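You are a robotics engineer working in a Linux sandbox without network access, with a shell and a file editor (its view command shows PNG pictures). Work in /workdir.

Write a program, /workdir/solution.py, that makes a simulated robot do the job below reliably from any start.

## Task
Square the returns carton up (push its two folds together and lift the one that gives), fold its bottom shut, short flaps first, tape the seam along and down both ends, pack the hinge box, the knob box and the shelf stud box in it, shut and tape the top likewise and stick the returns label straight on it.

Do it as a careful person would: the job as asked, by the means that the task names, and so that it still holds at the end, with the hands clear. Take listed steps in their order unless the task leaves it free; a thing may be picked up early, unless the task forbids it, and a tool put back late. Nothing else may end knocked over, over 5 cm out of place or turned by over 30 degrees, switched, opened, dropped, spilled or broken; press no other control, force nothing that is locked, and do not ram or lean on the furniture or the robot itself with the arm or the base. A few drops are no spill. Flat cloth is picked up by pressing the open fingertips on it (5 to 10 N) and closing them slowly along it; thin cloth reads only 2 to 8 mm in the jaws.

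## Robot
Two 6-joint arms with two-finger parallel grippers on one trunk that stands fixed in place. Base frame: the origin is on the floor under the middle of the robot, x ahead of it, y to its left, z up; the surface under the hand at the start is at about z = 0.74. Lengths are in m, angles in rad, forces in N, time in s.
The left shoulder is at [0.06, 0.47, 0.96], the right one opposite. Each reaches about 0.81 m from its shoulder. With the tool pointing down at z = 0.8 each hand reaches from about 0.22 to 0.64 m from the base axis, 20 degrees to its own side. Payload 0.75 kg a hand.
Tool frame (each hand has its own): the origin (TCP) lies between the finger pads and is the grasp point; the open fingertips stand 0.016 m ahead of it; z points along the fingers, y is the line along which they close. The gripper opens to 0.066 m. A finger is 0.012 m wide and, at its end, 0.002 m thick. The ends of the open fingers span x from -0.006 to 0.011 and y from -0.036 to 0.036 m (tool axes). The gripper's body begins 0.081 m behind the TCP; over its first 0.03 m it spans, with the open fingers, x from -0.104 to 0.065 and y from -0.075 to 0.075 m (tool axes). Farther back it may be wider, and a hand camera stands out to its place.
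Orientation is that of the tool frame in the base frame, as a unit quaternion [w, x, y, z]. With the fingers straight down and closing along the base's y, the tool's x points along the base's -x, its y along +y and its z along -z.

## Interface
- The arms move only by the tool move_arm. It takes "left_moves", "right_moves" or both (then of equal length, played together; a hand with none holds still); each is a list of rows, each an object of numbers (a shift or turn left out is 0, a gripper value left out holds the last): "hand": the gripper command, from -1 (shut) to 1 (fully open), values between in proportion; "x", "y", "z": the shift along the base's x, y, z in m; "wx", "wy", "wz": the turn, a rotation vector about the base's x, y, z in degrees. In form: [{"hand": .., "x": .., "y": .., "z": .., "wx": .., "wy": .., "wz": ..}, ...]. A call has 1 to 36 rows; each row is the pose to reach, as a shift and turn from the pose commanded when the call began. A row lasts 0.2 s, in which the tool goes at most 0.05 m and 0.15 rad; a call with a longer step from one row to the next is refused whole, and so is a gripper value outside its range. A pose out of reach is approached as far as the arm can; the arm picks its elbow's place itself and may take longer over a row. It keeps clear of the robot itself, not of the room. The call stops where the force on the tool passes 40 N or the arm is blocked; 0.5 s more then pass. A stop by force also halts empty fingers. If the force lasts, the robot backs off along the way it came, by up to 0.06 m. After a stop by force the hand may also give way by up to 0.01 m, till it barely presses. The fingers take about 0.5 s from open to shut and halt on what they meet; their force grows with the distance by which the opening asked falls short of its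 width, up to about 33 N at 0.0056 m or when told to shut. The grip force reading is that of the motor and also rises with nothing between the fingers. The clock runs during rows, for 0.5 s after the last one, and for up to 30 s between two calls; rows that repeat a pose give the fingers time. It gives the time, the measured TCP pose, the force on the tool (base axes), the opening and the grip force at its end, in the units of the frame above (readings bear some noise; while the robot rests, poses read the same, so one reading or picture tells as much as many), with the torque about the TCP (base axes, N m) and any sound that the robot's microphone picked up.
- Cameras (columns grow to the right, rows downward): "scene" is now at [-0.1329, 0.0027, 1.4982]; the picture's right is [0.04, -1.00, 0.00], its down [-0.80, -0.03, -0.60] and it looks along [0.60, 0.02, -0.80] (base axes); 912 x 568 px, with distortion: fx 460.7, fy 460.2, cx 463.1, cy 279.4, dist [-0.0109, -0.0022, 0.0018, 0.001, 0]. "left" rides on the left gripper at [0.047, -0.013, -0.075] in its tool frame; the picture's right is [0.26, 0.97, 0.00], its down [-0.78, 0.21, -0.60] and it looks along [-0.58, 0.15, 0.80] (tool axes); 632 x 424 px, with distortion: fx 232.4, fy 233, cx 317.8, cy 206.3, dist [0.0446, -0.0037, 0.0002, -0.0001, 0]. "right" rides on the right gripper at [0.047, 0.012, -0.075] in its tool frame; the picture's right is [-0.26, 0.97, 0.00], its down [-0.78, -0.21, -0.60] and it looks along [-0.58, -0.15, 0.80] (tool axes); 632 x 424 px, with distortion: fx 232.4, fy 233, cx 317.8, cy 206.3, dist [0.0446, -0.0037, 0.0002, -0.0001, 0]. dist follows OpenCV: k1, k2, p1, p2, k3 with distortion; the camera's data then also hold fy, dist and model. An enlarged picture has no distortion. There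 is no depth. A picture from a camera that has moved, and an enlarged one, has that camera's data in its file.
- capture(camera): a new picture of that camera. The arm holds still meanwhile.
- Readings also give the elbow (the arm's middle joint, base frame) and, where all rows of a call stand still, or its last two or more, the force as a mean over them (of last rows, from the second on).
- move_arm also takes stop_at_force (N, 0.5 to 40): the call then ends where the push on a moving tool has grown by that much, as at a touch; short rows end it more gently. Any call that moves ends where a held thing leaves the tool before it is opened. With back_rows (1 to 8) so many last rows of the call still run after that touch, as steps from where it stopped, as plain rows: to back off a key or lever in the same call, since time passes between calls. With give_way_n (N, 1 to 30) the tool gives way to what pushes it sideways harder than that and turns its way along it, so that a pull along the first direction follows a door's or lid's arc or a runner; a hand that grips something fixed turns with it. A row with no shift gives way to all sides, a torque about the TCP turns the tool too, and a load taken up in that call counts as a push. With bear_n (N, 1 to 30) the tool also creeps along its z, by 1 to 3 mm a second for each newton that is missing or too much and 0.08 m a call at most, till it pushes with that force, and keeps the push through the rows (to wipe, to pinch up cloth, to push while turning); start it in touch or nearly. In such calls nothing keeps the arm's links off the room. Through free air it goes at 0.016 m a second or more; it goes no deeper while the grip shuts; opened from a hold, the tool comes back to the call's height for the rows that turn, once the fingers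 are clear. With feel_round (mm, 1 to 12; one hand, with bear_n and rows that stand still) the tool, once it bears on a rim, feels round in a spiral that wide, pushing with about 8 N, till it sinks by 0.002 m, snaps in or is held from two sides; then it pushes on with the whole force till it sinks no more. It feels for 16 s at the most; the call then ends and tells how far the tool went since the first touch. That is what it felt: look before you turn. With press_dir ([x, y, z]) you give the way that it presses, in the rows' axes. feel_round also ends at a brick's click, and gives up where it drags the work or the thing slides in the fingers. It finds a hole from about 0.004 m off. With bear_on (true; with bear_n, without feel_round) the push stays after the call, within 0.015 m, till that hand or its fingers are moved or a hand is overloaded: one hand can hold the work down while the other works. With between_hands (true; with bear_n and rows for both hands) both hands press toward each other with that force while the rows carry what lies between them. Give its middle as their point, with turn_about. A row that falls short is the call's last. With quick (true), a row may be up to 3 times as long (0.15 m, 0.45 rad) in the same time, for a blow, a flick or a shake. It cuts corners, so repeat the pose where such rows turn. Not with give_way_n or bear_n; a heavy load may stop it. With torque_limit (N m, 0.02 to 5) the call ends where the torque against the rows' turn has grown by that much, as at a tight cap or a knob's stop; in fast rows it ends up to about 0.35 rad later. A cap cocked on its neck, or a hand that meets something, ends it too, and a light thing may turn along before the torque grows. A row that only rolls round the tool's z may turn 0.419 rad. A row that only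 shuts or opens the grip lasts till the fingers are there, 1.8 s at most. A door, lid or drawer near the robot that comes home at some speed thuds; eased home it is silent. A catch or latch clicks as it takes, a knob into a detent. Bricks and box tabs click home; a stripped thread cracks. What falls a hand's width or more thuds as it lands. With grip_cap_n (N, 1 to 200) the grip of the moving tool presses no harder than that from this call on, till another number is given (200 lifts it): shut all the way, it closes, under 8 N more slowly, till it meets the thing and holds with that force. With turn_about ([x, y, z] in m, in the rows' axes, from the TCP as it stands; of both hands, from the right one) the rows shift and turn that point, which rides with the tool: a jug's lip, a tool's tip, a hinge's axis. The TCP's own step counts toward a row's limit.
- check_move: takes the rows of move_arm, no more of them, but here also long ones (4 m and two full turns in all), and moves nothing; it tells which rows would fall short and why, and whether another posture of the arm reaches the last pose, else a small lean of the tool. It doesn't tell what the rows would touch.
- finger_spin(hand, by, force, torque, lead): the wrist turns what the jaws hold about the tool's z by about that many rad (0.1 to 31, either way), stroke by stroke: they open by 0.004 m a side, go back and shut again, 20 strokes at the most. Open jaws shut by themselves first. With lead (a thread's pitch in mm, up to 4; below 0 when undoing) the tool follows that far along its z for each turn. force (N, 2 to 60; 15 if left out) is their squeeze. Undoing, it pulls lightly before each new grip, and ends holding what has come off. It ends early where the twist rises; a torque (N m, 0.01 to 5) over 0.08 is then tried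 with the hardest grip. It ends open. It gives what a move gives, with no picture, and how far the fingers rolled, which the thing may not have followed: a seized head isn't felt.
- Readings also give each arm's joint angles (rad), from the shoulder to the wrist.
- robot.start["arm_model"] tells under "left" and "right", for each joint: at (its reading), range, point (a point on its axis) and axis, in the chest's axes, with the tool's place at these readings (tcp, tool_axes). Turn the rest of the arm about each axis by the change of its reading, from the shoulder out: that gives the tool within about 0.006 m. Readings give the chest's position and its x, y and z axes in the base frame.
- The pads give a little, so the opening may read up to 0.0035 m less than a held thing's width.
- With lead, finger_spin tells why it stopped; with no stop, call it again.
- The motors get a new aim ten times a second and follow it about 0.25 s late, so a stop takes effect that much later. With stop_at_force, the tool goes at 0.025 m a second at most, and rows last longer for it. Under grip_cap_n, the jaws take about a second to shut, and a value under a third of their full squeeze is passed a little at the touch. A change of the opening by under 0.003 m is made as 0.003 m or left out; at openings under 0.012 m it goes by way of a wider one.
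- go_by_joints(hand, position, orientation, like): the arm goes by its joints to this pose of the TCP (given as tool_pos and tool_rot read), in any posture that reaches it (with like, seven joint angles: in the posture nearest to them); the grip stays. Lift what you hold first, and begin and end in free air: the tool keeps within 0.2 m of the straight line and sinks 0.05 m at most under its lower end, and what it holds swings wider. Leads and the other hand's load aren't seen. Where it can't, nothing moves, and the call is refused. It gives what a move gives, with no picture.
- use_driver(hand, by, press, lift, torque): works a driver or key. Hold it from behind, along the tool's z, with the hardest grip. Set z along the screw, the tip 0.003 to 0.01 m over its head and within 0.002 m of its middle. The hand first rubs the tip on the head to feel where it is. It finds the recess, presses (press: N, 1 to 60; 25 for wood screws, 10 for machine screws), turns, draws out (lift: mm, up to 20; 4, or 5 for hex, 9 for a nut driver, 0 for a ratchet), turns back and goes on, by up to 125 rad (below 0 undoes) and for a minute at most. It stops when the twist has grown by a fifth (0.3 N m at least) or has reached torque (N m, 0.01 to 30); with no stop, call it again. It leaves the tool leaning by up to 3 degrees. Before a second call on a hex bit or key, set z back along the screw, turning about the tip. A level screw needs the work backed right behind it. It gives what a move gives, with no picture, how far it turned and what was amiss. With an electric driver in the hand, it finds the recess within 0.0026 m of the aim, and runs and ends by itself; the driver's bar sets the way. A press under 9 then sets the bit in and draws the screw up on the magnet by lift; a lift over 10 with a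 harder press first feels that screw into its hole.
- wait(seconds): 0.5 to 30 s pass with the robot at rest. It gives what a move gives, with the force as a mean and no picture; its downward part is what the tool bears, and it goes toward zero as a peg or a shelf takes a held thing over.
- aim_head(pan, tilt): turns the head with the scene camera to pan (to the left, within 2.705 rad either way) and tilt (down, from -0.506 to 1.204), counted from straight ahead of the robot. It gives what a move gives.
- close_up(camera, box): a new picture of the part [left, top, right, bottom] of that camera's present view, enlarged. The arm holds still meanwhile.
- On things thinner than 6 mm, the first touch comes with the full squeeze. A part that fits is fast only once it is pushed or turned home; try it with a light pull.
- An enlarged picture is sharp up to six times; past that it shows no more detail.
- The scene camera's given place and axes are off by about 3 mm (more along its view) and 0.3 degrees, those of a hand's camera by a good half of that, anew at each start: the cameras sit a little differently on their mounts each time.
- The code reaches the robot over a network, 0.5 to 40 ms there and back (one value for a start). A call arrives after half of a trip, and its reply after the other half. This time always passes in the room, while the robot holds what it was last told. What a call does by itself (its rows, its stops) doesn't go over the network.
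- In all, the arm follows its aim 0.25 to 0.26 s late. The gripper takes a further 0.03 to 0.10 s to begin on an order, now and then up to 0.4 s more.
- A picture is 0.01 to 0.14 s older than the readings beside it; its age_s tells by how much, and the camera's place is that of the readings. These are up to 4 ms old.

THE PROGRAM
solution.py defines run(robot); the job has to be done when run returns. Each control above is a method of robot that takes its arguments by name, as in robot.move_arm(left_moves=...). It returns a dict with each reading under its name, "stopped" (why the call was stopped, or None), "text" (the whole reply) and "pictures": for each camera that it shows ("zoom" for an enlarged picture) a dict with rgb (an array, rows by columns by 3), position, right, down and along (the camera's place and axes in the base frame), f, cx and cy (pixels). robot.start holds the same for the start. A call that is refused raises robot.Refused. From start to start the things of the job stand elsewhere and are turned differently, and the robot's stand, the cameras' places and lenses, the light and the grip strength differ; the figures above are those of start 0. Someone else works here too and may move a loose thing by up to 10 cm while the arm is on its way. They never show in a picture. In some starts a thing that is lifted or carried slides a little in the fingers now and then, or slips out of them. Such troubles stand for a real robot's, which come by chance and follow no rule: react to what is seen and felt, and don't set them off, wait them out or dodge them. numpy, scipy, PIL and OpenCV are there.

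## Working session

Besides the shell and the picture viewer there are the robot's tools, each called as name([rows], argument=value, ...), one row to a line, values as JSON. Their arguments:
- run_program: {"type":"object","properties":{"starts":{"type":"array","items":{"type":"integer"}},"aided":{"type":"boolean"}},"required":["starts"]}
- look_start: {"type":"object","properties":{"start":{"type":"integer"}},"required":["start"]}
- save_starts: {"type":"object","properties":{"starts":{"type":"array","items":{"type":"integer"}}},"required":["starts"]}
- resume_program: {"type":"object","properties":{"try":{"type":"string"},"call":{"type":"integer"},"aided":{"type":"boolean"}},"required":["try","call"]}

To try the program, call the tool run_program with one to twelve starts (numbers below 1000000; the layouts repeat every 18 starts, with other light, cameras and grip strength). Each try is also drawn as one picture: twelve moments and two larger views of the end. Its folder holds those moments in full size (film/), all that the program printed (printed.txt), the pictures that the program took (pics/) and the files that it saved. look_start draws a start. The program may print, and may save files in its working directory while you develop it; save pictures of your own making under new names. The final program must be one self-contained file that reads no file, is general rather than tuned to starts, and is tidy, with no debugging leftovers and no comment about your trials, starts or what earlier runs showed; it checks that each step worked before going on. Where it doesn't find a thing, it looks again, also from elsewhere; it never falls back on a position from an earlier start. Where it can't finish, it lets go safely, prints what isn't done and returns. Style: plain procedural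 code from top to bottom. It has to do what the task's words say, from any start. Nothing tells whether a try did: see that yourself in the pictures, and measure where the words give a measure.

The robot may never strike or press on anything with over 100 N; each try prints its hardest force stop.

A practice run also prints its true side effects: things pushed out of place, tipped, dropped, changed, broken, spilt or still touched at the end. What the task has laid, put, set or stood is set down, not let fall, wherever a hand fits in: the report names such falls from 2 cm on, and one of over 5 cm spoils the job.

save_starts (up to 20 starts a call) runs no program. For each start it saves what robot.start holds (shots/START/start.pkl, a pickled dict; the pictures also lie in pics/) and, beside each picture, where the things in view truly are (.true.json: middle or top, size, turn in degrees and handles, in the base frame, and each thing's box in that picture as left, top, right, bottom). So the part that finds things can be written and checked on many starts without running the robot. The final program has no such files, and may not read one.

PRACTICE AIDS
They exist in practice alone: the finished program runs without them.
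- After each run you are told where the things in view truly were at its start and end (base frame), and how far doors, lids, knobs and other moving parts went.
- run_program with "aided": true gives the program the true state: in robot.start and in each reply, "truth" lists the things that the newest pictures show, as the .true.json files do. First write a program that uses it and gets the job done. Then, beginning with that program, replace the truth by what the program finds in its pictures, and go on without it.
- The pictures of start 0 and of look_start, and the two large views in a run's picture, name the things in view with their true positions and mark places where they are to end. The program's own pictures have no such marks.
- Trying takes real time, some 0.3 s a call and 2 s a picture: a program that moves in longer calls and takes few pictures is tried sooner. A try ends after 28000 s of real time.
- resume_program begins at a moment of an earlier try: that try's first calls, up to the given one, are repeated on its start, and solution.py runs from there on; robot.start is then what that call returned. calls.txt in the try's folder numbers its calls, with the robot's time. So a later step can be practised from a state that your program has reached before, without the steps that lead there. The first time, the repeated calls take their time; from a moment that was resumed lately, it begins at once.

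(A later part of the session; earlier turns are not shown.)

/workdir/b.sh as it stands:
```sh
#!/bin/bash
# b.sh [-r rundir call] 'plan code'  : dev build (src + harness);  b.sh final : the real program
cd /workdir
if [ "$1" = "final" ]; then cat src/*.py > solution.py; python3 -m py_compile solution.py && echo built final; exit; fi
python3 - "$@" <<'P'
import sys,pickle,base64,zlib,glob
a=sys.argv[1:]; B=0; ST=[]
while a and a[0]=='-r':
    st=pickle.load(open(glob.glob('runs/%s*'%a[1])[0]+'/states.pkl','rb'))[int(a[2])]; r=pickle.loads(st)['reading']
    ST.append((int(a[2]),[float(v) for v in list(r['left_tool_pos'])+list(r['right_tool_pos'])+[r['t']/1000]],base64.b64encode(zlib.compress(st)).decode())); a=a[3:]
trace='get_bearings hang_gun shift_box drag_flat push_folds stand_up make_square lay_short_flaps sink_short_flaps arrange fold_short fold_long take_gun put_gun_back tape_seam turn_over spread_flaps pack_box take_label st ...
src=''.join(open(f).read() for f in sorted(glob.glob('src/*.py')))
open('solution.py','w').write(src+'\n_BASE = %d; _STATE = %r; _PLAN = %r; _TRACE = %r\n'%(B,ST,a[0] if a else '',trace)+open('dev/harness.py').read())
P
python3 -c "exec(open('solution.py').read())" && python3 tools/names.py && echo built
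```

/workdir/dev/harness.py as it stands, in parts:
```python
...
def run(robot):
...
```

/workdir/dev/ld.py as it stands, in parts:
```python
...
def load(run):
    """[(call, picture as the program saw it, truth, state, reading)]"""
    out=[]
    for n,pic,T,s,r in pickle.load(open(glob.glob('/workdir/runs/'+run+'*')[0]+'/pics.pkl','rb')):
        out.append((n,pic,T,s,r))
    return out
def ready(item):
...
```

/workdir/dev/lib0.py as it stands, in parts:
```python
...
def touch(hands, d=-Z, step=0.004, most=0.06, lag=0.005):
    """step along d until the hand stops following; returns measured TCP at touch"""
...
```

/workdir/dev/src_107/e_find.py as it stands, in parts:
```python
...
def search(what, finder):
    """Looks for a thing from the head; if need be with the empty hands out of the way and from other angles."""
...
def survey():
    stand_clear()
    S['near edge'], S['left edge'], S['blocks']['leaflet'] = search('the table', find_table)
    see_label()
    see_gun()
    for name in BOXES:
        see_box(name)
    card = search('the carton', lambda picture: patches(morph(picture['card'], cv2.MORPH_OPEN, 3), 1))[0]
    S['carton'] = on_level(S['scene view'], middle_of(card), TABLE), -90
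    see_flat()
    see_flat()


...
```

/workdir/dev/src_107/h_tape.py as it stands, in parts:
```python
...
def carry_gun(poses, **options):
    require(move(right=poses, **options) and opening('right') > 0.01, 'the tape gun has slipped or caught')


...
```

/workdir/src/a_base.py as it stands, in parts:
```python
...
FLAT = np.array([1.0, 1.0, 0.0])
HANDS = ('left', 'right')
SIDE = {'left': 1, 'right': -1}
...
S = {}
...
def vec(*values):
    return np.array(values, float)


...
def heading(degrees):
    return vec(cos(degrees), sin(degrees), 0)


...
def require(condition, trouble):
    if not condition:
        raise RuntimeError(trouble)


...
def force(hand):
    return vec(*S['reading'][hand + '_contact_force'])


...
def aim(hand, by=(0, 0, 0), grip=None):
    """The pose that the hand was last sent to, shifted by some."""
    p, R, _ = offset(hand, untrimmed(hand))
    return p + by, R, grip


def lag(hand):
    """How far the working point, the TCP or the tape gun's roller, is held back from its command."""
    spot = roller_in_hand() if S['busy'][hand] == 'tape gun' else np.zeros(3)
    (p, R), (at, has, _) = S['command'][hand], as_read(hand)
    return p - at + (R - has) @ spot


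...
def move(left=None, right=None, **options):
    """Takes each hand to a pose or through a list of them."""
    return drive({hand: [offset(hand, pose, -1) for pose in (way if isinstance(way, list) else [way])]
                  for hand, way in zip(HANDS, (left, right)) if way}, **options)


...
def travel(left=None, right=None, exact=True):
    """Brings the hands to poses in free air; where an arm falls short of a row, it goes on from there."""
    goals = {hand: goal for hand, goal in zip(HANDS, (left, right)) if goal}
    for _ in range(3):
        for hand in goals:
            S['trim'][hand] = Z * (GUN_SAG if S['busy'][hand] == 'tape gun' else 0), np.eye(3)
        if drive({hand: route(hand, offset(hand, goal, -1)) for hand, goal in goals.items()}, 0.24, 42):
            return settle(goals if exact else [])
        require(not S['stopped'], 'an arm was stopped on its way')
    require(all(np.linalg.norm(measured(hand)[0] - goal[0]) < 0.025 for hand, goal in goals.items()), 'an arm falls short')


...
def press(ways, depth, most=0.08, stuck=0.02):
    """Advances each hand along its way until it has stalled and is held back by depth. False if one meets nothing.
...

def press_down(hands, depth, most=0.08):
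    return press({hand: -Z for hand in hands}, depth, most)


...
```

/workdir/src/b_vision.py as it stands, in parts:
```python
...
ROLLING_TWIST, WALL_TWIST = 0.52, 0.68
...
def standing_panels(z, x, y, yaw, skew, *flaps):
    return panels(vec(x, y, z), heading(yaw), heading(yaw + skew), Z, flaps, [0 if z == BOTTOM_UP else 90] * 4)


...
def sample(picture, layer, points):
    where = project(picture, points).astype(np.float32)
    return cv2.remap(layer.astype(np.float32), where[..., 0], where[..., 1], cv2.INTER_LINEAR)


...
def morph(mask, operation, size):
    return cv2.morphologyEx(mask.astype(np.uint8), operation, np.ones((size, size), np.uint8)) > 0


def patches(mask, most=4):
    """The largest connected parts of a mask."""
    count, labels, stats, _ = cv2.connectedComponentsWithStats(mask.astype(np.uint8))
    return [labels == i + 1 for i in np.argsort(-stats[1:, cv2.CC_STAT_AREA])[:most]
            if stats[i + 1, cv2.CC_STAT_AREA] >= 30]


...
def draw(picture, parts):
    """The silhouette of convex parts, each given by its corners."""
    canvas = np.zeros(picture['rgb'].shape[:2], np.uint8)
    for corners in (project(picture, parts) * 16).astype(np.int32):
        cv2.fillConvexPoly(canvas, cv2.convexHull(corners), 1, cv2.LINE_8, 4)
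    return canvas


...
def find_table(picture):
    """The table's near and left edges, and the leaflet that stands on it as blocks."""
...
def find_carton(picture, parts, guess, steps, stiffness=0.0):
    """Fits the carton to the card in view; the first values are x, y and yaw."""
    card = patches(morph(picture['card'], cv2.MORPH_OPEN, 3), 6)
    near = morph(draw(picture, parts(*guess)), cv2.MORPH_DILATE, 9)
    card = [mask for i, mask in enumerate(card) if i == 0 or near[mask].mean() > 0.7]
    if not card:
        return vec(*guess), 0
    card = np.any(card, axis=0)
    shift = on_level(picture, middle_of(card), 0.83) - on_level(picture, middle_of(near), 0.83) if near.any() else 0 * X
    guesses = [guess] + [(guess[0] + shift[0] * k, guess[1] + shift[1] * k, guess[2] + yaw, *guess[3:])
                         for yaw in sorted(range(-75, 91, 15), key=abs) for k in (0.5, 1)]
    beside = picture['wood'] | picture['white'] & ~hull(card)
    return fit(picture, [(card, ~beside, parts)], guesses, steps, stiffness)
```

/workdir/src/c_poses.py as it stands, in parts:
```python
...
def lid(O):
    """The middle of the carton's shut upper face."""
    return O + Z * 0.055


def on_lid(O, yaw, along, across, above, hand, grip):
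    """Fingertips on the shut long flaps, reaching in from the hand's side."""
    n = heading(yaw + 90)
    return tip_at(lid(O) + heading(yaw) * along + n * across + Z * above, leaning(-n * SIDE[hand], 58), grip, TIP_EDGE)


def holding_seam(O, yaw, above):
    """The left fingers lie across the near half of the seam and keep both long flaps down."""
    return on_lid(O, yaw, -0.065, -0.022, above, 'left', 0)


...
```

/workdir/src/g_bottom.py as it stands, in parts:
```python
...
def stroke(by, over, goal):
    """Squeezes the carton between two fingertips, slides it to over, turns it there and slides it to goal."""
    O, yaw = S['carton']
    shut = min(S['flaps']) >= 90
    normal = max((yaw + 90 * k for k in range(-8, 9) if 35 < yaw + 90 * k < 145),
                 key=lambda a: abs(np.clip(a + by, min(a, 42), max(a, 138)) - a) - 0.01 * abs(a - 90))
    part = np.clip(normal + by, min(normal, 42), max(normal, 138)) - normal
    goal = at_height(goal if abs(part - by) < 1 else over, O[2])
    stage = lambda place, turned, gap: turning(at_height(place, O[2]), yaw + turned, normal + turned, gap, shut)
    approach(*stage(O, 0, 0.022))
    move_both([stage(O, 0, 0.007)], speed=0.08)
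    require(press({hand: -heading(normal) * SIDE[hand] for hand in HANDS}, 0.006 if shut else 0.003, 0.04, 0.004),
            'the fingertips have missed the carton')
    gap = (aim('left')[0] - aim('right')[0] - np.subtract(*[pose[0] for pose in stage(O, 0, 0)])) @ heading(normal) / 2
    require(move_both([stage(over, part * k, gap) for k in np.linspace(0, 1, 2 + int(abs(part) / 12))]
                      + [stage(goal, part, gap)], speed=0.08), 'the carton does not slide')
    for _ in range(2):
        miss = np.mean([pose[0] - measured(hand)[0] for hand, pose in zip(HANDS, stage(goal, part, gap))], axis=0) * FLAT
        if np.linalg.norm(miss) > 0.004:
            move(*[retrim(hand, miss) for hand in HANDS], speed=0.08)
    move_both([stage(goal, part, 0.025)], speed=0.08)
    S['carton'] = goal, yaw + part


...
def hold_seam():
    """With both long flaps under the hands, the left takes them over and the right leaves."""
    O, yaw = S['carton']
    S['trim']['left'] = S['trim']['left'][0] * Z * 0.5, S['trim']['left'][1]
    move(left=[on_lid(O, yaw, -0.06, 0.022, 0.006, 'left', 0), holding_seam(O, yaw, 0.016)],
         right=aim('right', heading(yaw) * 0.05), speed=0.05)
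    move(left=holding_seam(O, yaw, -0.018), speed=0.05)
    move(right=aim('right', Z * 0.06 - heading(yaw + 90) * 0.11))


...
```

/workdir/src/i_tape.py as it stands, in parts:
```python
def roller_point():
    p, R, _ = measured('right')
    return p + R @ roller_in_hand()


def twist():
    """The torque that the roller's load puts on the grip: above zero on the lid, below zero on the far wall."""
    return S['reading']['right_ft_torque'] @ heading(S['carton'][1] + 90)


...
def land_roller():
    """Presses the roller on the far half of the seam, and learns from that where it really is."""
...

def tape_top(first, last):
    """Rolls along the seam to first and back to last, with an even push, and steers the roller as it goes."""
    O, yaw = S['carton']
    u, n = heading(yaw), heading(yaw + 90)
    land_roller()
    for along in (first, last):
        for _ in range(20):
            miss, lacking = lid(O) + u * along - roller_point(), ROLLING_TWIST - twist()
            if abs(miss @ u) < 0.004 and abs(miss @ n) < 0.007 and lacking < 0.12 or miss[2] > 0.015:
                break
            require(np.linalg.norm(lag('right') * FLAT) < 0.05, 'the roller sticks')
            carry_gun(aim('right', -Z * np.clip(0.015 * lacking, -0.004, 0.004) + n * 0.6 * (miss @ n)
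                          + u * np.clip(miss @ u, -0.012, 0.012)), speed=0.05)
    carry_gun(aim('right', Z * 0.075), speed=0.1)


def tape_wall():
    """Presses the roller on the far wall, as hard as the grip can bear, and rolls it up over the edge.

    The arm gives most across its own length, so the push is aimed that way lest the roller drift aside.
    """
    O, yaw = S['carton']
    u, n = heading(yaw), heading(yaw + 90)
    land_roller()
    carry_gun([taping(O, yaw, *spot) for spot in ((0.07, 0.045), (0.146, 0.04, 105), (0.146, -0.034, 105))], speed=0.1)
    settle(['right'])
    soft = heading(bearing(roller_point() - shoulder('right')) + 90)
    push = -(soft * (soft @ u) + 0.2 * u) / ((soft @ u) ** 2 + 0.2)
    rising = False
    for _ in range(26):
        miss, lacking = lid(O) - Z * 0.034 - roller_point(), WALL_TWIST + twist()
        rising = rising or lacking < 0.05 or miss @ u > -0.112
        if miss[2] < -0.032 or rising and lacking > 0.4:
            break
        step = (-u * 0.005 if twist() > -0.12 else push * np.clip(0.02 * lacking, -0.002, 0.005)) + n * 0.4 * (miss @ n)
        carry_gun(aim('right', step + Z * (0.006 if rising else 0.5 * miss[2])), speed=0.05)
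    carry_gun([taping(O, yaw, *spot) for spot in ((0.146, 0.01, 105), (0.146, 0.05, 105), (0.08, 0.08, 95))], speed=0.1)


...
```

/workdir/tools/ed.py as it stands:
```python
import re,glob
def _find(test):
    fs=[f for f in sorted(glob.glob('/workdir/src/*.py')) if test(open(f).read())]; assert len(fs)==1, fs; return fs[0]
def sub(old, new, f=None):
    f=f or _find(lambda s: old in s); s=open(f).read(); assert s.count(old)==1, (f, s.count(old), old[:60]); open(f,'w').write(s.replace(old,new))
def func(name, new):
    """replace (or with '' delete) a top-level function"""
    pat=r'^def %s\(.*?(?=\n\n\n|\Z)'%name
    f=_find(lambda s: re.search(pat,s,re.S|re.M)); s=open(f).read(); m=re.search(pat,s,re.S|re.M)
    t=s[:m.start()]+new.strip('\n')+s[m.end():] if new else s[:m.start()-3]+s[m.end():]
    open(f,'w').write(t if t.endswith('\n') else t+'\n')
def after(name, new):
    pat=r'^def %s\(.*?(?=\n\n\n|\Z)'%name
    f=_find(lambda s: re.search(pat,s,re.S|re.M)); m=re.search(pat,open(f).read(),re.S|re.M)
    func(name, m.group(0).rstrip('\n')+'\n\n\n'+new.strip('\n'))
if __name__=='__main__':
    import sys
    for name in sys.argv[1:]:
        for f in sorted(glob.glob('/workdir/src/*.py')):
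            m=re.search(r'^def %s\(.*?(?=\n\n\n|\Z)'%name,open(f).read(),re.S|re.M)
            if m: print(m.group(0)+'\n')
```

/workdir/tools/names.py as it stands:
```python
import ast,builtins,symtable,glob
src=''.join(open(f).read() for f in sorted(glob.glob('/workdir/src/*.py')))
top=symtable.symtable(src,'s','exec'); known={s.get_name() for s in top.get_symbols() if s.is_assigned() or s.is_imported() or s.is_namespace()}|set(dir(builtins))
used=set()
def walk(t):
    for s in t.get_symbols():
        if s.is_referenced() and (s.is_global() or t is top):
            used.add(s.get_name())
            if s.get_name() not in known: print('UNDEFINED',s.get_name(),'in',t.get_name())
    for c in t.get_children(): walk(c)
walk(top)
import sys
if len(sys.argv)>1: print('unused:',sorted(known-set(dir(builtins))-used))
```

```bash
cd /workdir && f=runs/108_start5/log.txt; sed -n '/fold_long/,$p' $f | sed 's/  */ /g; s/th91.. //; s/lb=9. rb=9. //; s/ lag.*M/ M/' | cut -c1-110 | grep -v "^ #3[5-9]\|^ File\|^ ~" | head -100; ls runs/108_start5/pics | head -5; ls runs/107_start5/pics | head -5
```

```text
MARK 280 fold_long t=390 real=30 O[ 0.42 -0.045 0.866] y-20.0 t[-0. -0. -1.] bb=77 fb=90 
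 gun [ 0.521 -0.556] 37 no truth 1
 gun by hand [ 0.523 -0.558] 37 err [3. 6.] 0.2
 #290 [ 346 -416 -115] M0.23 o21.3 TRUE [ 347. -413. -115.] t42 sw-8 C[ 4. -5.] -1
MARK 290 take_gun t=407 real=51 O[ 0.421 -0.045 0.866] y-20.0 t[-0. -0. -1.] bb=77 fb=90 
 sight #294 roller [-0. 0. 2.] turn [-0. 2. 0.]
 #295 [73 -1 39] M0.09 o21.3 TRUE [77. -4. 38.] t100 sw-1 C[ 4. -5.] -1
 #297 [71 -2 28] M0.04 o21.3 TRUE [75. -6. 27.] t100 sw-1 C[ 4. -5.] -1
 #298 [69 -2 24] M0.18 o21.3 TRUE [73. -4. 23.] t100 sw-1 C[ 4. -5.] -1
 #299 [69 -1 22] M0.20 o21.3 TRUE [73. -3. 21.] t100 sw-1 C[ 4. -5.] -1
 #300 [69 -1 18] M0.23 o21.3 TRUE [72. -4. 18.] t100 sw-0 C[ 4. -5.] -1
 #301 [69 0 12] M0.24 o21.3 TRUE [72. -2. 11.] t100 sw-0 C[ 4. -5.] -1
 #302 [70 1 10] M0.36 o21.3 TRUE [73. -2. 9.] t100 sw-0 C[ 4. -5.] -1
 #303 [70 2 10] M0.36 o21.3 TRUE [73. -2. 9.] t100 sw-0 C[ 4. -5.] -1
 #304 [70 3 9] M0.43 o21.3 TRUE [71. -2. 10.] t101 sw-0 C[ 4. -5.] -1
 sight #305 roller [ 3. -0. -2.] turn [-0. 0. -0.]
 #306 [74 1 10] M0.69 o20.3 TRUE [70. -1. 10.] t103 sw-1 C[ 4. -5.] -1
 #307 [84 1 9] M0.75 o20.6 TRUE [79. -4. 10.] t104 sw-2 C[ 4. -5.] -1
 #308 [98 -3 9] M0.61 o20.6 TRUE [94. -5. 9.] t103 sw-2 C[ 4. -5.] -1
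 #309 [97 -4 8] M0.62 o20.6 TRUE [92. -7. 10.] t104 sw-2 C[ 4. -5.] -1
 #310 [84 -1 9] M0.56 o20.6 TRUE [77. -4. 11.] t104 sw-2 C[ 4. -5.] -1
 #311 [72 -1 9] M0.48 o20.6 TRUE [65. -6. 11.] t104 sw-2 C[ 4. -5.] -1
 #312 [60 1 9] M0.53 o20.6 TRUE [54. -3. 10.] t104 sw-2 C[ 4. -5.] -1
 #313 [49 1 9] M0.54 o20.6 TRUE [44. -4. 10.] t104 sw-2 C[ 4. -5.] -1
 #314 [36 0 9] M0.50 o20.6 TRUE [32. -5. 10.] t104 sw-2 C[ 4. -5.] -1
 #315 [25 1 9] M0.55 o20.6 TRUE [19. -4. 10.] t104 sw-2 C[ 4. -5.] -1
 #316 [14 -1 9] M0.46 o20.6 TRUE [ 8. -6. 10.] t104 sw-2 C[ 4. -5.] -1
 #317 [1 0 9] M0.46 o20.6 TRUE [-7. -4. 10.] t104 sw-2 C[ 4. -5.] -1
 #318 [-3 -1 9] M0.41 o20.6 TRUE [-9. -7. 11.] t104 sw-2 C[ 4. -5.] -1
 #319 [-4 -1 9] M0.35 o20.6 TRUE [-8. -5. 10.] t103 sw-2 C[ 4. -5.] -1
 #320 [-4 0 9] M0.37 o20.6 TRUE [-11. -6. 11.] t104 sw-2 C[ 4. -5.] -1
 #321 [-4 0 9] M0.31 o20.6 TRUE [-10. -6. 10.] t103 sw-1 C[ 4. -5.] -1
 #322 [-5 0 9] M0.29 o20.3 TRUE [-11. -4. 10.] t103 sw-1 C[ 4. -5.] -1
 #323 [-5 0 9] M0.34 o20.3 TRUE [-10. -7. 10.] t103 sw-1 C[ 4. -5.] -1
 #324 [-5 1 9] M0.40 o20.3 TRUE [-10. -6. 9.] t103 sw-0 C[ 4. -5.] -1
 #325 [-6 0 9] M0.35 o20.3 TRUE [-11. -6. 10.] t103 sw-0 C[ 4. -5.] -1
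 #326 [-6 0 9] M0.31 o20.3 TRUE [-12. -6. 10.] t103 sw-0 C[ 4. -5.] -1
 #327 [-6 1 9] M0.39 o20.3 TRUE [-10. -6. 10.] t102 sw-0 C[ 4. -5.] -1
 #328 [-6 1 9] M0.39 o20.3 TRUE [-13. -6. 11.] t103 sw0 C[ 4. -5.] -1
 #329 [-15 -15 20] M-0.09 o20.6 TRUE [-11. -21. 18.] t100 sw-6 C[ 4. -5.] -1
 #330 [101 -85 67] M-0.02 o20.3 TRUE [106. -92. 65.] t100 sw-3 C[ 4. -5.] -1
Trying again, because I cannot find the carton
 #345 [ 381 -365 -152] M-0.19 o20.3 TRUE [ 382. -361. -151.] t-1 sw57 C[ 4. -5.] -1
 gun [ 0.514 -0.554] 37 err [0. 7.] -0.4 1
MARK 349 put_gun_back t=466 real=143 O[ 0.421 -0.045 0.866] y-20.0 t[-0. -0. -1.] bb=90 fb=90 lb=91 
 gun [ 0.514 -0.554] 37 err [-0. 7.] -0.4 1
 gun by hand [ 0.516 -0.555] 37 err [2. 6.] 0.1
MARK 362 take_gun t=484 real=167 O[ 0.421 -0.045 0.866] y-20.0 t[-0. -0. -1.] bb=90 fb=90 lb=91 
 sight #366 roller [-0. -0. 2.] turn [ 0. 2. -0.]
 sight #377 roller [ 3. -1. -2.] turn [ 0. -0. 0.]
 #400 [-7 1 9] M0.42 o22.0 TRUE [-14. -6. 10.] t103 sw0 C[ 4. -5.] -1
 #401 [-15 -16 18] M-0.46 o21.7 TRUE [-10. -9. 12.] t99 sw-3 C[ 4. -6.] -1
 #402 [ 97 -79 66] M-0.03 o21.7 TRUE [100. -65. 62.] t100 sw3 C[ 4. -6.] -1
 carton #403 [ 0.417 -0.041] -19.5 [] m0.90 err [-3. 5.] 0.5 bb=90 fb=90 
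 tape #404 .#..#####. near wall False
 sight #408 roller [ 3. -1. 11.] turn [0. 5. 0.]
 #409 [68 0 37] M0.04 o21.7 TRUE [70. -3. 33.] t100 sw-1 C[ 5. -4.] -1
 #412 [70 -1 33] M0.02 o21.7 TRUE [74. -3. 29.] t99 sw-2 C[ 5. -4.] -1
 #413 [72 0 30] M0.06 o21.7 TRUE [74. -2. 26.] t99 sw-2 C[ 5. -4.] -1
 #414 [72 0 24] M0.03 o21.7 TRUE [75. -2. 20.] t99 sw-2 C[ 5. -4.] -1
 #415 [73 0 18] M0.05 o21.7 TRUE [78. -1. 13.] t99 sw-2 C[ 5. -4.] -1
 #416 [72 1 15] M0.16 o21.7 TRUE [75. -2. 10.] t99 sw-1 C[ 5. -4.] -1
 #417 [73 2 14] M0.23 o21.7 TRUE [75. -1. 10.] t100 sw-1 C[ 4. -3.] -1
 #418 [73 3 14] M0.41 o21.7 TRUE [73. 0. 9.] t101 sw0 C[ 4. -3.] -1
 #419 [72 3 13] M0.46 o21.7 TRUE [72. 1. 9.] t101 sw0 C[ 4. -3.] -1
 sight #420 roller [ 2. -0. 9.] turn [ 0. 4. -0.]
 #421 [76 3 10] M0.67 o21.7 TRUE [72. -0. 10.] t103 sw-0 C[ 4. -3.] -1
 #422 [86 0 9] M0.72 o22.0 TRUE [78. 1. 11.] t104 sw0 C[ 4. -3.] -1
 #423 [98 0 9] M0.66 o22.0 TRUE [90. -1. 11.] t104 sw-0 C[ 4. -3.] -1
 #424 [97 -2 9] M0.62 o22.0 TRUE [90. -0. 10.] t105 sw1 C[ 4. -3.] -1
 #425 [87 -2 9] M0.55 o22.0 TRUE [80. -1. 10.] t104 sw0 C[ 4. -3.] -1
 #426 [81 0 9] M0.50 o22.0 TRUE [75. -1. 9.] t104 sw-0 C[ 4. -3.] -1
 #427 [81 -7 52] M0.00 o21.7 TRUE [80. 2. 50.] t103 sw-1 C[ 4. -3.] -1
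 #428 [103 -81 64] M0.04 o21.7 TRUE [103. -74. 61.] t102 sw1 C[ 4. -3.] -1
 carton #429 [ 0.417 -0.04 ] -19.6 [] m0.90 err [-3. 5.] 0.4 bb=90 fb=90 
 tape #430 .#..#####. near wall False
 sight #434 roller [ 3. -0. 20.] turn [ 0. 7. -0.]
 #435 [73 1 37] M-0.01 o21.7 TRUE [72. 0. 34.] t100 sw-1 C[ 5. -3.] -0
 #436 [71 -1 30] M0.03 o21.7 TRUE [69. -4. 28.] t101 sw-1 C[ 5. -3.] -0
 #437 [72 -1 25] M0.06 o21.7 TRUE [71. -4. 23.] t101 sw-1 C[ 5. -3.] -0
 #438 [72 -1 20] M0.05 o21.7 TRUE [71. -4. 18.] t101 sw-1 C[ 5. -3.] -0
 #439 [72 -1 13] M0.04 o21.7 TRUE [70. -4. 11.] t101 sw-1 C[ 5. -3.] -0
 #440 [72 1 12] M0.21 o21.7 TRUE [69. -3. 10.] t101 sw-0 C[ 5. -3.] -0
 #441 [71 3 12] M0.32 o21.7 TRUE [68. -1. 10.] t102 sw0 C[ 5. -3.] -0
 #442 [71 2 12] M0.42 o21.7 TRUE [68. -1. 10.] t102 sw0 C[ 5. -3.] -0
 sight #443 roller [ 3. -0. 18.] turn [ 0. 6. -0.]
 #444 [78 1 8] M0.66 o22.4 TRUE [70. -2. 9.] t104 sw-0 C[ 5. -3.] -0
 #445 [87 0 8] M0.66 o22.4 TRUE [78. -2. 9.] t105 sw-1 C[ 5. -3.] -0
 #446 [100 0 7] M0.58 o22.4 TRUE [90. -2. 10.] t105 sw-1 C[ 5. -3.] -0
 #447 [98 -1 7] M0.54 o22.4 TRUE [87. -4. 10.] t106 sw-1 C[ 5. -3.] -0
 #448 [87 -2 7] M0.56 o22.4 TRUE [76. -5. 10.] t106 sw-1 C[ 5. -3.] -0
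 #449 [81 -1 7] M0.53 o22.4 TRUE [70. -4. 10.] t106 sw-1 C[ 5. -3.] -0
 #450 [82 -5 50] M-0.01 o21.7 TRUE [80. -1. 47.] t103 sw-1 C[ 5. -3.] -0
 #451 [107 -82 57] M0.07 o21.7 TRUE [106. -76. 54.] t103 sw0 C[ 5. -3.] -0
 carton #452 [ 0.417 -0.04 ] -19.7 [] m0.90 err [-4. 5.] 0.3 bb=90 fb=90 
 tape #453 .##.#####. near wall False
 sight #457 roller [ 4. -0. 26.] turn [ 0. 9. -0.]
 #458 [68 0 28] M-0.02 o21.7 TRUE [64. -6. 26.] t102 sw-1 C[ 5. -3.] -0
 #461 [74 0 36] M0.04 o21.7 TRUE [73. -4. 33.] t100 sw-1 C[ 5. -3.] -0
 #462 [75 1 33] M0.04 o21.7 TRUE [73. -3. 30.] t100 sw-1 C[ 5. -3.] -0
286_zoom.json
286_zoom.png
287_zoom.json
287_zoom.png
291_zoom.json
285_zoom.json
285_zoom.png
286_zoom.json
286_zoom.png
290_zoom.json
```

```bash
cd /workdir && sed -n '/#317 /,/#330 /p' runs/108_start5/log.txt | sed 's/  */ /g' | cut -c1-70; python3 - <<'P'
import pickle,cv2,numpy as np
P=pickle.load(open('runs/108_start5/pics.pkl','rb'))
d={p[0]:p[1] for p in P}
a=cv2.imread('runs/108_start5/pics/286_zoom.png'); b=cv2.imread('runs/107_start5/pics/285_zoom.png')
ims=[a,b]+[cv2.imdecode(d[k]['rgb'],1)[...,::-1] for k in (331,430)]
ims=[cv2.resize(i,(int(i.shape[1]*400/i.shape[0]),400)) for i in ims]
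w=max(i.shape[1] for i in ims); ims=[np.pad(i,((0,0),(0,w-i.shape[1]),(0,0))) for i in ims]
cv2.imwrite('m.png',np.vstack([np.hstack(ims[:2]),np.hstack(ims[2:])]))
P
```

```text
 #317 [1 0 9] lag[-2 3 -1] F[4 4 3] M0.46 o20.6 TRUE [-7. -4. 10.] t10
 #318 [-3 -1 9] lag[-6 4 -2] F[5 4 3] M0.41 o20.6 TRUE [-9. -7. 11.] t
 #319 [-4 -1 9] lag[-9 4 -4] F[5 4 5] M0.35 o20.6 TRUE [-8. -5. 10.] t
 #320 [-4 0 9] lag[-12 4 -6] F[6 2 5] M0.37 o20.6 TRUE [-11. -6. 11.] 
 #321 [-4 0 9] lag[-15 4 -8] F[6 3 5] M0.31 o20.6 TRUE [-10. -6. 10.] 
 #322 [-5 0 9] lag[-17 4 -11] F[6 3 7] M0.29 o20.3 TRUE [-11. -4. 10.]
 #323 [-5 0 9] lag[-19 4 -15] F[7 3 9] M0.34 o20.3 TRUE [-10. -7. 10.]
 #324 [-5 1 9] lag[-21 3 -18] F[ 7 3 10] M0.40 o20.3 TRUE [-10. -6. 9.
 #325 [-6 0 9] lag[-23 3 -19] F[ 8 3 10] M0.35 o20.3 TRUE [-11. -6. 10
 #326 [-6 0 9] lag[-24 2 -22] F[ 8 1 11] M0.31 o20.3 TRUE [-12. -6. 10
 #327 [-6 1 9] lag[-25 2 -25] F[ 9 1 12] M0.39 o20.3 TRUE [-10. -6. 10
 #328 [-6 1 9] lag[-26 1 -26] F[ 8 3 12] M0.39 o20.3 TRUE [-13. -6. 11
 #329 [-15 -15 20] lag[-17 19 36] F[ 3 -1 -8] M-0.09 o20.6 TRUE [-11. 
 #330 [101 -85 67] lag[-1 8 8] F[-4 -3 -5] M-0.02 o20.3 TRUE [106. -92
```

View /workdir/m.png

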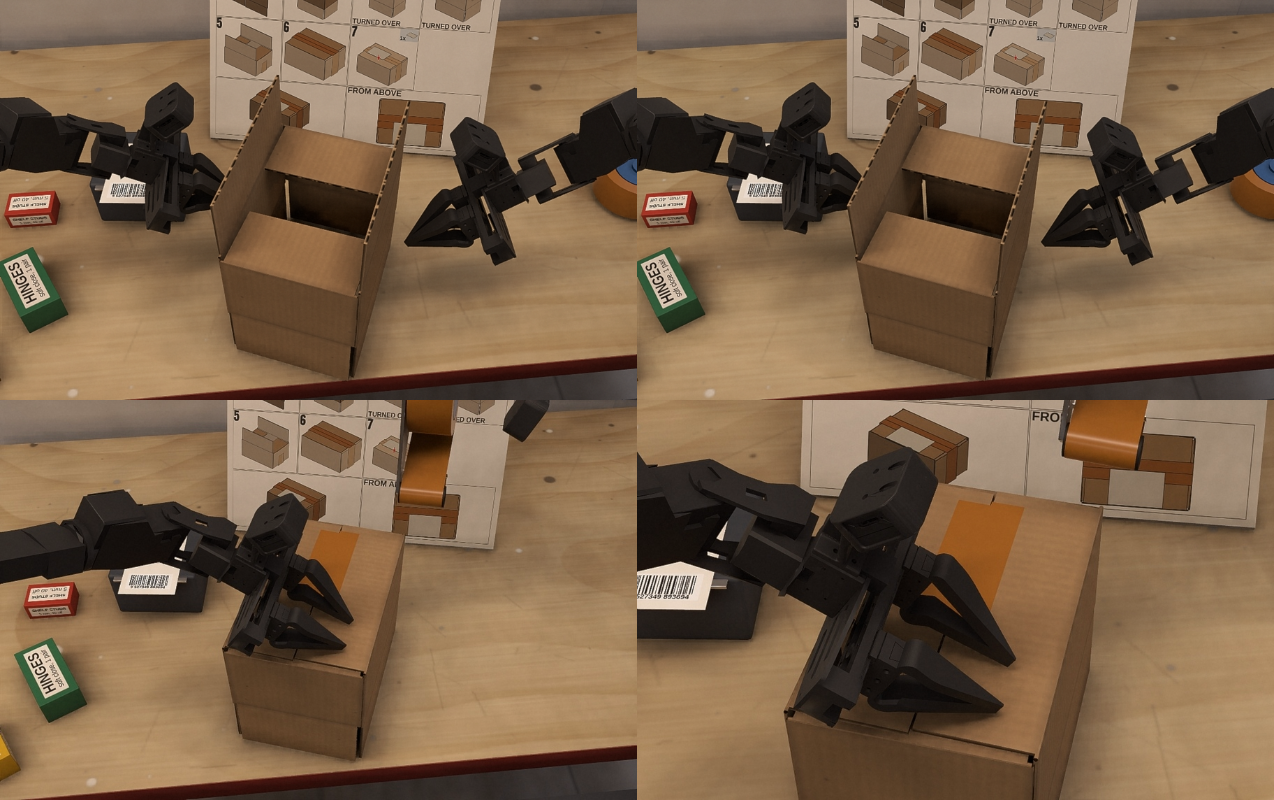

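```bash
cd /workdir && sed -n '/#463 /,$p' runs/108_start5/log.txt | sed 's/  */ /g; s/th91.. //; s/ F\[[^]]*\]//; s/\. / /g' | cut -c1-110 | grep -v "^ File\|^ ~\|^ #4[67]" | head -70; python3 tools/ed.py find_table sort_colours look_close draw
```

```text
 sight #473 roller [ 4 -0 20.] turn [ 0 7 -0.]
 #480 [128 -1 -38] lag[-5 9 28] M-0.12 o21.7 TRUE [125 0 -41.] t107 sw-1 C[ 5 -3.] -0
 #481 [126 0 -36] lag[-9 11 28] M-0.17 o21.7 TRUE [125 1 -40.] t107 sw-1 C[ 5 -3.] -0
 #482 [125 0 -35] lag[-13 14 28] M-0.34 o21.7 TRUE [127 3 -41.] t106 sw-0 C[ 5 -3.] -0
 #483 [124 0 -34] lag[-17 16 28] M-0.42 o21.7 TRUE [126 2 -41.] t106 sw-0 C[ 5 -3.] -0
 #484 [122 2 -33] lag[-19 16 26] M-0.49 o21.7 TRUE [126 3 -40.] t105 sw-1 C[ 3 -2.] -0
 #485 [119 3 -33] lag[-20 17 26] M-0.54 o21.7 TRUE [125 3 -42.] t104 sw-0 C[ 2 -2.] -0
 #486 [118 3 -34] lag[-22 17 27] M-0.60 o21.7 TRUE [126 3 -44.] t104 sw-0 C[ 2 -2.] -0
 #487 [116 3 -34] lag[-22 17 26] M-0.60 o22.0 TRUE [125 2 -44.] t103 sw-1 C[ 2 -3.] -0
 #488 [115 2 -33] lag[-22 17 25] M-0.64 o22.0 TRUE [124 2 -44.] t103 sw-1 C[ 2 -3.] -0
 #489 [114 3 -31] lag[-22 16 29] M-0.67 o22.0 TRUE [125 2 -43.] t103 sw-1 C[ 0 -2.] -0
 #490 [111 0 -28] lag[-19 18 32] M-0.74 o22.0 TRUE [124 -0 -41.] t103 sw-1 C[ 0 -2.] -0
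 #491 [111 0 -25] lag[-18 17 35] M-0.69 o22.0 TRUE [126 -3 -38.] t103 sw-1 C[-1 -2.] 1
 #492 [110 0 -18] lag[-17 17 35] M-0.56 o22.0 TRUE [125 -1 -32.] t103 sw-1 C[-1 -2.] 1
 #493 [110 0 -14] lag[-19 18 36] M-0.61 o22.0 TRUE [125 -1 -28.] t103 sw-1 C[-1 -2.] 1
 #494 [109 1 -6] lag[-20 18 34] M-0.64 o22.0 TRUE [125 -1 -20.] t103 sw-1 C[-1 -2.] 1
 #495 [109 2 -1] lag[-20 17 35] M-0.54 o22.0 TRUE [125 -1 -14.] t103 sw-1 C[-1 -2.] 1
 #496 [78 6 67] lag[-1 3 22] M0.11 o21.7 TRUE [82 6 60.] t96 sw0 C[ 4 -1.] 1
 wall done
 #499 [ 386 -356 -147] lag[4 0 3] M0.18 o21.7 TRUE [ 378 -362 -154.] t1 sw57 C[ 4 -1.] 1
 gun [ 0.518 -0.549] 37 err [1 7.] -0.6 1
MARK 503 put_gun_back t=608 real=364 O[ 0.42 -0.043 0.866] y-19.0 t[-0 -0 -1.] bb=90 fb=90 lb=91 
 carton #509 [ 0.419 -0.039] -18.6 [] m0.86 
 tape #510 ....##### near wall False
 carton #511 [ 0.419 -0.039] -18.6 [] m0.86 
 choose to_turn [ 0.43 -0.04] 0 30
 choose to_tape [ 0.43 -0.05] -20 24
 carton #525 [ 0.415 -0.034] -45.9 [] m0.93 err [0 7.] 0.1 bb=90 fb=90 lb=91 rb=92 
Trying again, because the fingertips have missed the carton
Trying again, because the carton has been moved
 return action(*arguments)
 require(press({hand: -heading(normal) * SIDE[hand] for hand in HANDS}, 0.006 if shut else 0.003, 0.04, 0.004)
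 'the fingertips have missed the carton')
 ^^^^^^^^^^^^^^^^^^^^^^^^^^^^^^^^^^^^^^^^
 raise RuntimeError(trouble)
RuntimeError: the fingertips have missed the carton

 at error #573 l[0.455 0.082 0.908] lag[-11 -23 9] o0 r[ 0.507 -0.161 0.899] lag[-13 26 10] F[ 1 -8 -1] o0
MARK 573 error t=694 real=441 O[ 0.478 -0.046 0.871] y-78.0 t[-0 0 -1.] bb=90 fb=90 lb=90 rb=92 
def find_table(picture):
    """The table's near and left edges, and the leaflet that stands on it as blocks."""
    xs, ys = np.arange(0.2, 1.1, 0.005), np.arange(-0.95, 0.8, 0.005)
    grid = np.stack(np.meshgrid(xs, ys, TABLE, indexing='ij'), -1)[:, :, 0]
    wood = patches(morph(sample(picture, picture['wood'] | picture['card'], grid) > 0.5, cv2.MORPH_OPEN, 5), 1)
    if not wood:
        return None
    rows, columns = wood[0].any(1), wood[0].any(0)
    near = np.median(xs[wood[0].argmax(0)][columns])
    left = np.median(ys[::-1][wood[0][:, ::-1].argmax(1)][rows])
    paper = (sample(picture, picture['white'], grid) > 0.5) & morph(hull(wood[0]), cv2.MORPH_ERODE, 5)
    blocks = []
    for sheet in patches(morph(paper, cv2.MORPH_CLOSE, 3), 1):
        sheet = hull(sheet)
        across = np.flatnonzero(sheet.any(0))
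        if len(across) > 50:
            inner = across[len(across) // 4:-len(across) // 4]
            slope, x0 = np.polyfit(ys[inner], xs[sheet.argmax(0)[inner]], 1)
            foot = ys[across][xs[sheet.argmax(0)[across]] < x0 + slope * ys[across] + 0.03]
            yaw = -np.degrees(np.arctan(slope))
            middle = vec(x0 + slope * foot.mean(), foot.mean(), 0)
            blocks = [block(middle + heading(yaw) * (0.1 + back), yaw, 0.2, np.ptp(foot) + 0.02, TABLE + top)
                      for back, top in ((0, 0.06), (0.02, 0.13), (0.045, 0.2), (0.07, 0.27))]
    return near, left, blocks

def sort_colours(picture, wood):
    """Adds masks of the colours, judged against the table's wood so that the light does not matter."""
    r, g, b = np.moveaxis(log_colour(picture) - wood, -1, 0)
    red, yellow = r - g, g - b
    picture.update(
        green=(red < -0.3) & (yellow > -0.2), yellow=(yellow > 0.35) & (yellow - 2.6 * red > 0.1),
        red=(red > 0.36) & (yellow < 0.3), blue=(red < -0.3) & (yellow < -0.42),
        orange=(red > 0.17) & (yellow > 0.27) & (yellow - 2.6 * red < 0.1),
        card=(red > 0.05) & (red < 0.42) & (yellow > -0.03), wood=(np.abs(red) <= 0.05) & (np.abs(yellow) < 0.11),
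        white=(yellow < -0.11) & (red > -0.3) & (g > -0.25), dark=(yellow < -0.1) & (red > -0.3) & (g < -0.55))
    return picture

def look_close(point, size):
    """An enlarged view from the head of a region that is about size high."""
    view = S['scene view']
    height, width = view['rgb'].shape[:2]
    half = min(view['f'] * size / 2 / ((point - view['position']) @ view['along']), height / 2 - 1)
    half = vec(half * width / height, half)
    centre = np.clip(project(view, point), half, vec(width, height) - half)
    reply = call('close_up', camera='scene', box=np.r_[centre - half, centre + half].astype(int).tolist())
    picture = true_view(reply['pictures']['zoom'], 'scene')
    picture.update(rgb=cv2.resize(picture['rgb'], None, fx=0.5, fy=0.5, interpolation=cv2.INTER_AREA),
                   f=picture['f'] / 2, cx=picture['cx'] / 2 - 0.25, cy=picture['cy'] / 2 - 0.25)
    return sort_colours(picture, S['scene wood'])

def draw(picture, parts):
    """The silhouette of convex parts, each given by its corners."""
    canvas = np.zeros(picture['rgb'].shape[:2], np.uint8)
    for corners in (project(picture, parts) * 16).astype(np.int32):
        cv2.fillConvexPoly(canvas, cv2.convexHull(corners), 1, cv2.LINE_8, 4)
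    return canvas
```

```bash
cd /workdir && cat dev/ld.py && PYTHONPATH=tools python3 - <<'P'
from ed import *
func('press', '''def press(hands, depth, most=0.08):
    """Lowers the hands from free air until each has stalled and is held back by depth. False if one meets nothing.

    An arm at rest may stick for the first 0.02 of its command, so that much is not taken for a touch.
    """
    held, step = {hand: -0.02 for hand in hands}, max(depth / 2, 0.004)
    for _ in range(int(most / step) + 1):
        steps = {hand: np.clip(depth - held[hand], 0.003, step) for hand in hands
                 if held[hand] < depth - 0.001 and force(hand)[2] < 22}
        if not steps:
            return True
        before = {hand: lag(hand)[2] for hand in steps}
        if not move(**{hand: aim(hand, -Z * steps[hand]) for hand in steps}, speed=0.05):
            break
        for hand in steps:
            grown = before[hand] - lag(hand)[2]
            held[hand] = held[hand] + grown if grown > steps[hand] * 0.45 or held[hand] > 0.006 else 0
    return False
''')
func('press_down', '''def pinch_between(way, depth):
    """Brings the hands together, the right one along way, until what is between them holds them back by depth."""
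    held = 0
    for _ in range(8):
        before = (lag('right') - lag('left')) @ way
        move(aim('left', -way * 0.003), aim('right', way * 0.003), speed=0.05)
        grown = (lag('right') - lag('left')) @ way - before
        held = held + grown if grown > 0.0036 or held > 0.005 else 0
        if held > depth:
            return
''')
import glob
for f in glob.glob('src/*.py'):
    s=open(f).read(); open(f,'w').write(s.replace('press_down(','press('))
sub("""    require(press({hand: -heading(normal) * SIDE[hand] for hand in HANDS}, 0.006 if shut else 0.003, 0.04, 0.004),
            'the fingertips have missed the carton')
""","""    pinch_between(heading(normal), 0.011 if shut else 0.005)
""")
sub('''"""The table's near and left edges, and the leaflet that stands on it as blocks."""''',
    '''"""The table's near and left edges, the leaflet on it as blocks, and the leaflet's brown drawings as shapes."""''')
sub("""    blocks = []
    for sheet in""","""    blocks, drawings = [], np.zeros((0, 4, 3))
    for sheet in""")
sub("""    return near, left, blocks""","""            drawings = (grid[sheet & (sample(picture, picture['card'], grid) > 0.5)][:, None]
                        + 0.006 * vec((1, 1, 0), (1, -1, 0), (-1, 1, 0), (-1, -1, 0)))
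    return near, left, blocks, drawings""")
sub("S['blocks']['leaflet'] = search(","S['blocks']['leaflet'], S['drawings'] = search(")
sub("""    card = patches(morph(picture['card'], cv2.MORPH_OPEN, 3), 6)
""","""    drawings = draw(picture, S['drawings']) > 0
    card = patches(morph(picture['card'] & ~drawings, cv2.MORPH_OPEN, 3), 6)
""")
sub("return on_lid(O, yaw, -0.065, -0.022, above, 'left', 0)","return on_lid(O, yaw, -0.071, -0.021, above, 'left', 0)")
sub("on_lid(O, yaw, -0.06, 0.022, 0.006, 'left', 0)","on_lid(O, yaw, -0.065, 0.022, 0.006, 'left', 0)")
func('tape_top', '''def tape_top(first, last):
    """Rolls along the seam to first and back to last, with an even push, and steers the roller as it goes."""
    O, yaw = S['carton']
    u, n = heading(yaw), heading(yaw + 90)
    land_roller()
    landed = lag('right')
    for along in (first, last):
        for _ in range(16):
            miss, given = lid(O) + u * along - roller_point(), lag('right') - landed
            lacking = min(0.015 * (ROLLING_TWIST - twist()), 0.012 + given[2], 0.004)
            if abs(miss @ u) < 0.004 and abs(miss @ n) < 0.007 or miss[2] > -0.004 or abs(given @ u) > 0.025:
                break
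            carry_gun(aim('right', -Z * lacking + n * 0.6 * (miss @ n) + u * np.clip(miss @ u, -0.012, 0.012)), speed=0.05)
    carry_gun(aim('right', Z * 0.075 - (lag('right') - landed) * FLAT), speed=0.1)
''')
sub("""    for _ in range(3):
        if gaps:
            tape_top(max(gaps) + 0.002, min(gaps) - 0.018)
""","""    for beyond in (0.008, 0.012, 0.016):
        if gaps:
            tape_top(max(gaps) + beyond, min(gaps) - beyond + 0.004)
""")
sub("(0.146, -0.034, 105))], speed=0.1)","(0.146, -0.028, 105))], speed=0.1)")
sub("miss, lacking = lid(O) - Z * 0.034 - roller_point()","miss, lacking = lid(O) - Z * 0.028 - roller_point()")
sub("if miss[2] < -0.032 or rising","if miss[2] < -0.033 or rising")
sub("((0.146, 0.01, 105), (0.146, 0.05, 105), (0.08, 0.08, 95))","((0.146, 0.015, 105), (0.146, 0.05, 105), (0.08, 0.08, 95))")
P
python3 - <<'P'
s=open('/workdir/b.sh').read()
s=s.replace("""r=pickle.loads(st)['reading']
""","""d=pickle.loads(st); r=d['reading']
    if 'drawings' not in d:
        d['drawings']=pickle.load(open('dev/drawings.pkl','rb'))[int(a[1].split('start')[1])]; st=pickle.dumps(d)
""")
open('/workdir/b.sh','w').write(s)
P
```

```text
import pickle,sys,re,glob
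exec(''.join(open(f).read() for f in sorted(glob.glob('/workdir/src/*.py'))))
np.set_printoptions(precision=3,suppress=True,linewidth=190)
def load(run):
    """[(call, picture as the program saw it, truth, state, reading)]"""
    out=[]
    for n,pic,T,s,r in pickle.load(open(glob.glob('/workdir/runs/'+run+'*')[0]+'/pics.pkl','rb')):
        out.append((n,pic,T,s,r))
    return out
def ready(item):
    n,pic,T,s,r=item; S.update({'eye offsets':np.zeros(6),'joint offsets':{h:np.zeros(6) for h in HANDS}}); S.update(s); S['reading']=r
    p=dict(pic,rgb=cv2.imdecode(pic['rgb'],1)); cam='scene'
    if p['rgb'].shape[0]==424 and p['f']<300: cam=min(HANDS,key=lambda h:np.linalg.norm(vec(*r[h+'_tool_pos'])-p['position']))
    p=true_view(p,cam)
    if 'dist' not in p: p.update(rgb=cv2.resize(p['rgb'],None,fx=.5,fy=.5,interpolation=cv2.INTER_AREA),f=p['f']/2,cx=p['cx']/2-.25,cy=p['cy']/2-.25)
    w=s.get(cam+' wood')
    if w is None: w=wood_colour(p,at_height(measured(cam)[0],TABLE)+np.stack(np.meshgrid(*[np.arange(-.15,.15,0.005)]*2,0),-1)[:,:,0])
    return sort_colours(p,w)
def pic(run,n): 
    it=[i for i in load(run) if i[0]==n][0]; return ready(it),it[2]
```

```bash
cd /workdir && cat > dev/dr.py <<'P'
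exec(open('/workdir/dev/ld.py').read())
D={}
for k in range(1,7):
    items=load('105_start%d'%k); full=[i for i in items if 'dist' in i[1] and i[1]['f']>400]
    p=ready(full[1]); D[k]=find_table(p)[3]; print(k,[i[0] for i in full[:4]],len(D[k]))
pickle.dump(D,open('/workdir/dev/drawings.pkl','wb'))
items=load('108_start5'); ims=[]
for it in items:
    if it[0] in (250,280,331,403,509):
        p=ready(it); O,yaw=S['carton']; out=[]
        for d in (np.zeros((0,4,3)),D[5]):
            S['drawings']=d
            if it[0]==250: v,m=find_carton(p,lambda x,y,yaw,*f: standing_panels(O[2],x,y,yaw,90,*f),(O[0],O[1],yaw,0,0,90,90),(0.01,0.01,4,10,10,10,10),vec(0,0,0,1,1,1,1)*.001)
            else: v,m=find_carton(p,lambda x,y,yaw: standing_panels(O[2],x,y,yaw,90,90,90,90,90),(O[0],O[1],yaw),(0.01,0.01,4))
            out.append('%s %.2f'%(v[:5],m))
        print(it[0],*out)
        if it[0] in (250,331):
            im=p['rgb'].copy(); im[p['card']]=(255,120,0); im[draw(p,D[5])>0]//=2; ims.append(im)
cv2.imwrite('/workdir/m.png',np.hstack(ims)[...,::-1])
P
python3 dev/dr.py
```

```text
Traceback (most recent call last):
  File "/workdir/dev/dr.py", line 5, in <module>
    p=ready(full[1]); D[k]=find_table(p)[3]; print(k,[i[0] for i in full[:4]],len(D[k]))
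            ~~~~^^^
IndexError: list index out of range
```

```bash
cd /workdir && sed -i 's/p=ready(full\[1\])/p=ready(full[min(1,len(full)-1)])/' dev/dr.py && python3 - <<'P'
exec(open('/workdir/dev/ld.py').read())
items=load('105_start1'); print([(i[0],i[1]['rgb'].shape,round(i[1]['f']),'dist' in i[1]) for i in items[:6]]); print(list(items[0][1]))
P
python3 tools/ed.py look true_view project
```

```text
[(3, (160643,), 397, True), (4, (160460,), 397, True), (5, (162843,), 1603, False), (6, (160462,), 397, True), (7, (128590,), 1871, False), (8, (160487,), 397, True)]
['position', 'right', 'down', 'along', 'f', 'cx', 'cy', 'fy', 'dist', 'model', 'age_s', 'rgb']
def look(camera='scene'):
    """A picture with its colours sorted. A camera's first one has to show the table, to learn the wood's colour."""
    S[camera + ' view'] = picture = true_view(call('capture', camera=camera)['pictures'][camera], camera)
    if camera + ' wood' not in S:
        middle, half = (vec(0.47, -0.11, 0), (0.13, 0.49)) if camera == 'scene' else (measured(camera)[0], (0.15, 0.15))
        grid = np.stack(np.meshgrid(*[np.arange(-h, h, 0.005) for h in half], 0), -1)[:, :, 0]
        S[camera + ' wood'] = wood_colour(picture, at_height(middle, TABLE) + grid)
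    return sort_colours(picture, S[camera + ' wood'])

def true_view(picture, camera):
    """The picture with its camera where that truly is."""
    position, R = vec(*picture['position']), view_axes(picture)
    if camera == 'scene':
        return shifted_view(picture, position + R @ S['eye offsets'][:3], R @ Rotation.from_rotvec(S['eye offsets'][3:]).as_matrix())
    (read, as_if, _), (at, has, _) = as_read(camera), measured(camera)
    return shifted_view(picture, at + has @ as_if.T @ (position - read), has @ as_if.T @ R)

def project(picture, points):
    d = np.asarray(points) - picture['position']
    depth = np.maximum(d @ picture['along'], 0.01)
    x, y = d @ picture['right'] / depth, d @ picture['down'] / depth
    if 'dist' in picture:
        r2 = np.minimum(x * x + y * y, 4)
        bulge = 1 + picture['dist'][0] * r2 + picture['dist'][1] * r2 * r2
        x, y = x * bulge, y * bulge
    return np.stack([picture['cx'] + picture['f'] * x, picture['cy'] + picture['f'] * y], -1)
```

```bash
cd /workdir && python3 - <<'P'
s=open('dev/dr.py').read()
s=s.replace("i[1]['f']>400","i[1]['f']>300").replace("p=ready(full[min(1,len(full)-1)])","it=full[1]; it[3]['eye offsets']=items[-1][3]['eye offsets']; p=ready(it)")
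open('dev/dr.py','w').write(s)
P
python3 dev/dr.py
```

```text
1 [3, 4, 6, 8] 798
2 [3, 4, 6, 8] 737
3 [3, 4, 6, 8] 606
4 [3, 4, 6, 8] 683
5 [3, 4, 6, 8] 871
6 [3, 4, 6, 8] 667
331 [  0.418  -0.04  -19.612] 0.79 [  0.418  -0.04  -19.618] 0.94
403 [  0.417  -0.041 -19.465] 0.91 [  0.417  -0.041 -19.479] 0.95
509 [  0.419  -0.039 -18.432] 0.86 [  0.418  -0.039 -18.575] 0.89
```

View /workdir/m.png

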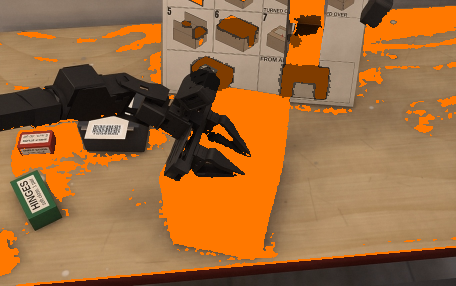

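```bash
cd /workdir && ./b.sh -r 105_start5 249 -r 105_start4 445 -r 105_start2 258 'V["verbose"]=2; fold_long(); V["verbose"]=0; V["roll"]=1; V["keep"]=1; tape_seam()' && cat > s.sh <<'E'
#!/bin/bash
# s.sh run... : short log
cd /workdir; for r in "$@"; do for d in runs/${r}*; do echo "== $d"; grep -vE '^    #|^  File|^    [~^]|^    [a-z_]*[( ]|^   (choose|sight|gun|took|calibration|label)|^      box|^   C\[' $d/log.txt | grep -vE "${SKIP:-^$}" | sed 's/  */ /g; s/ real=[0-9]*//; s/ t\[[^]]*\]//; s/\. / /g; s/\.\]/]/g; s/\[ /[/g; s/^ carton/ c/' | cut -c1-${W:-110} | tail -${N:-60}; done; done
E
chmod +x s.sh
```

```text
built
```

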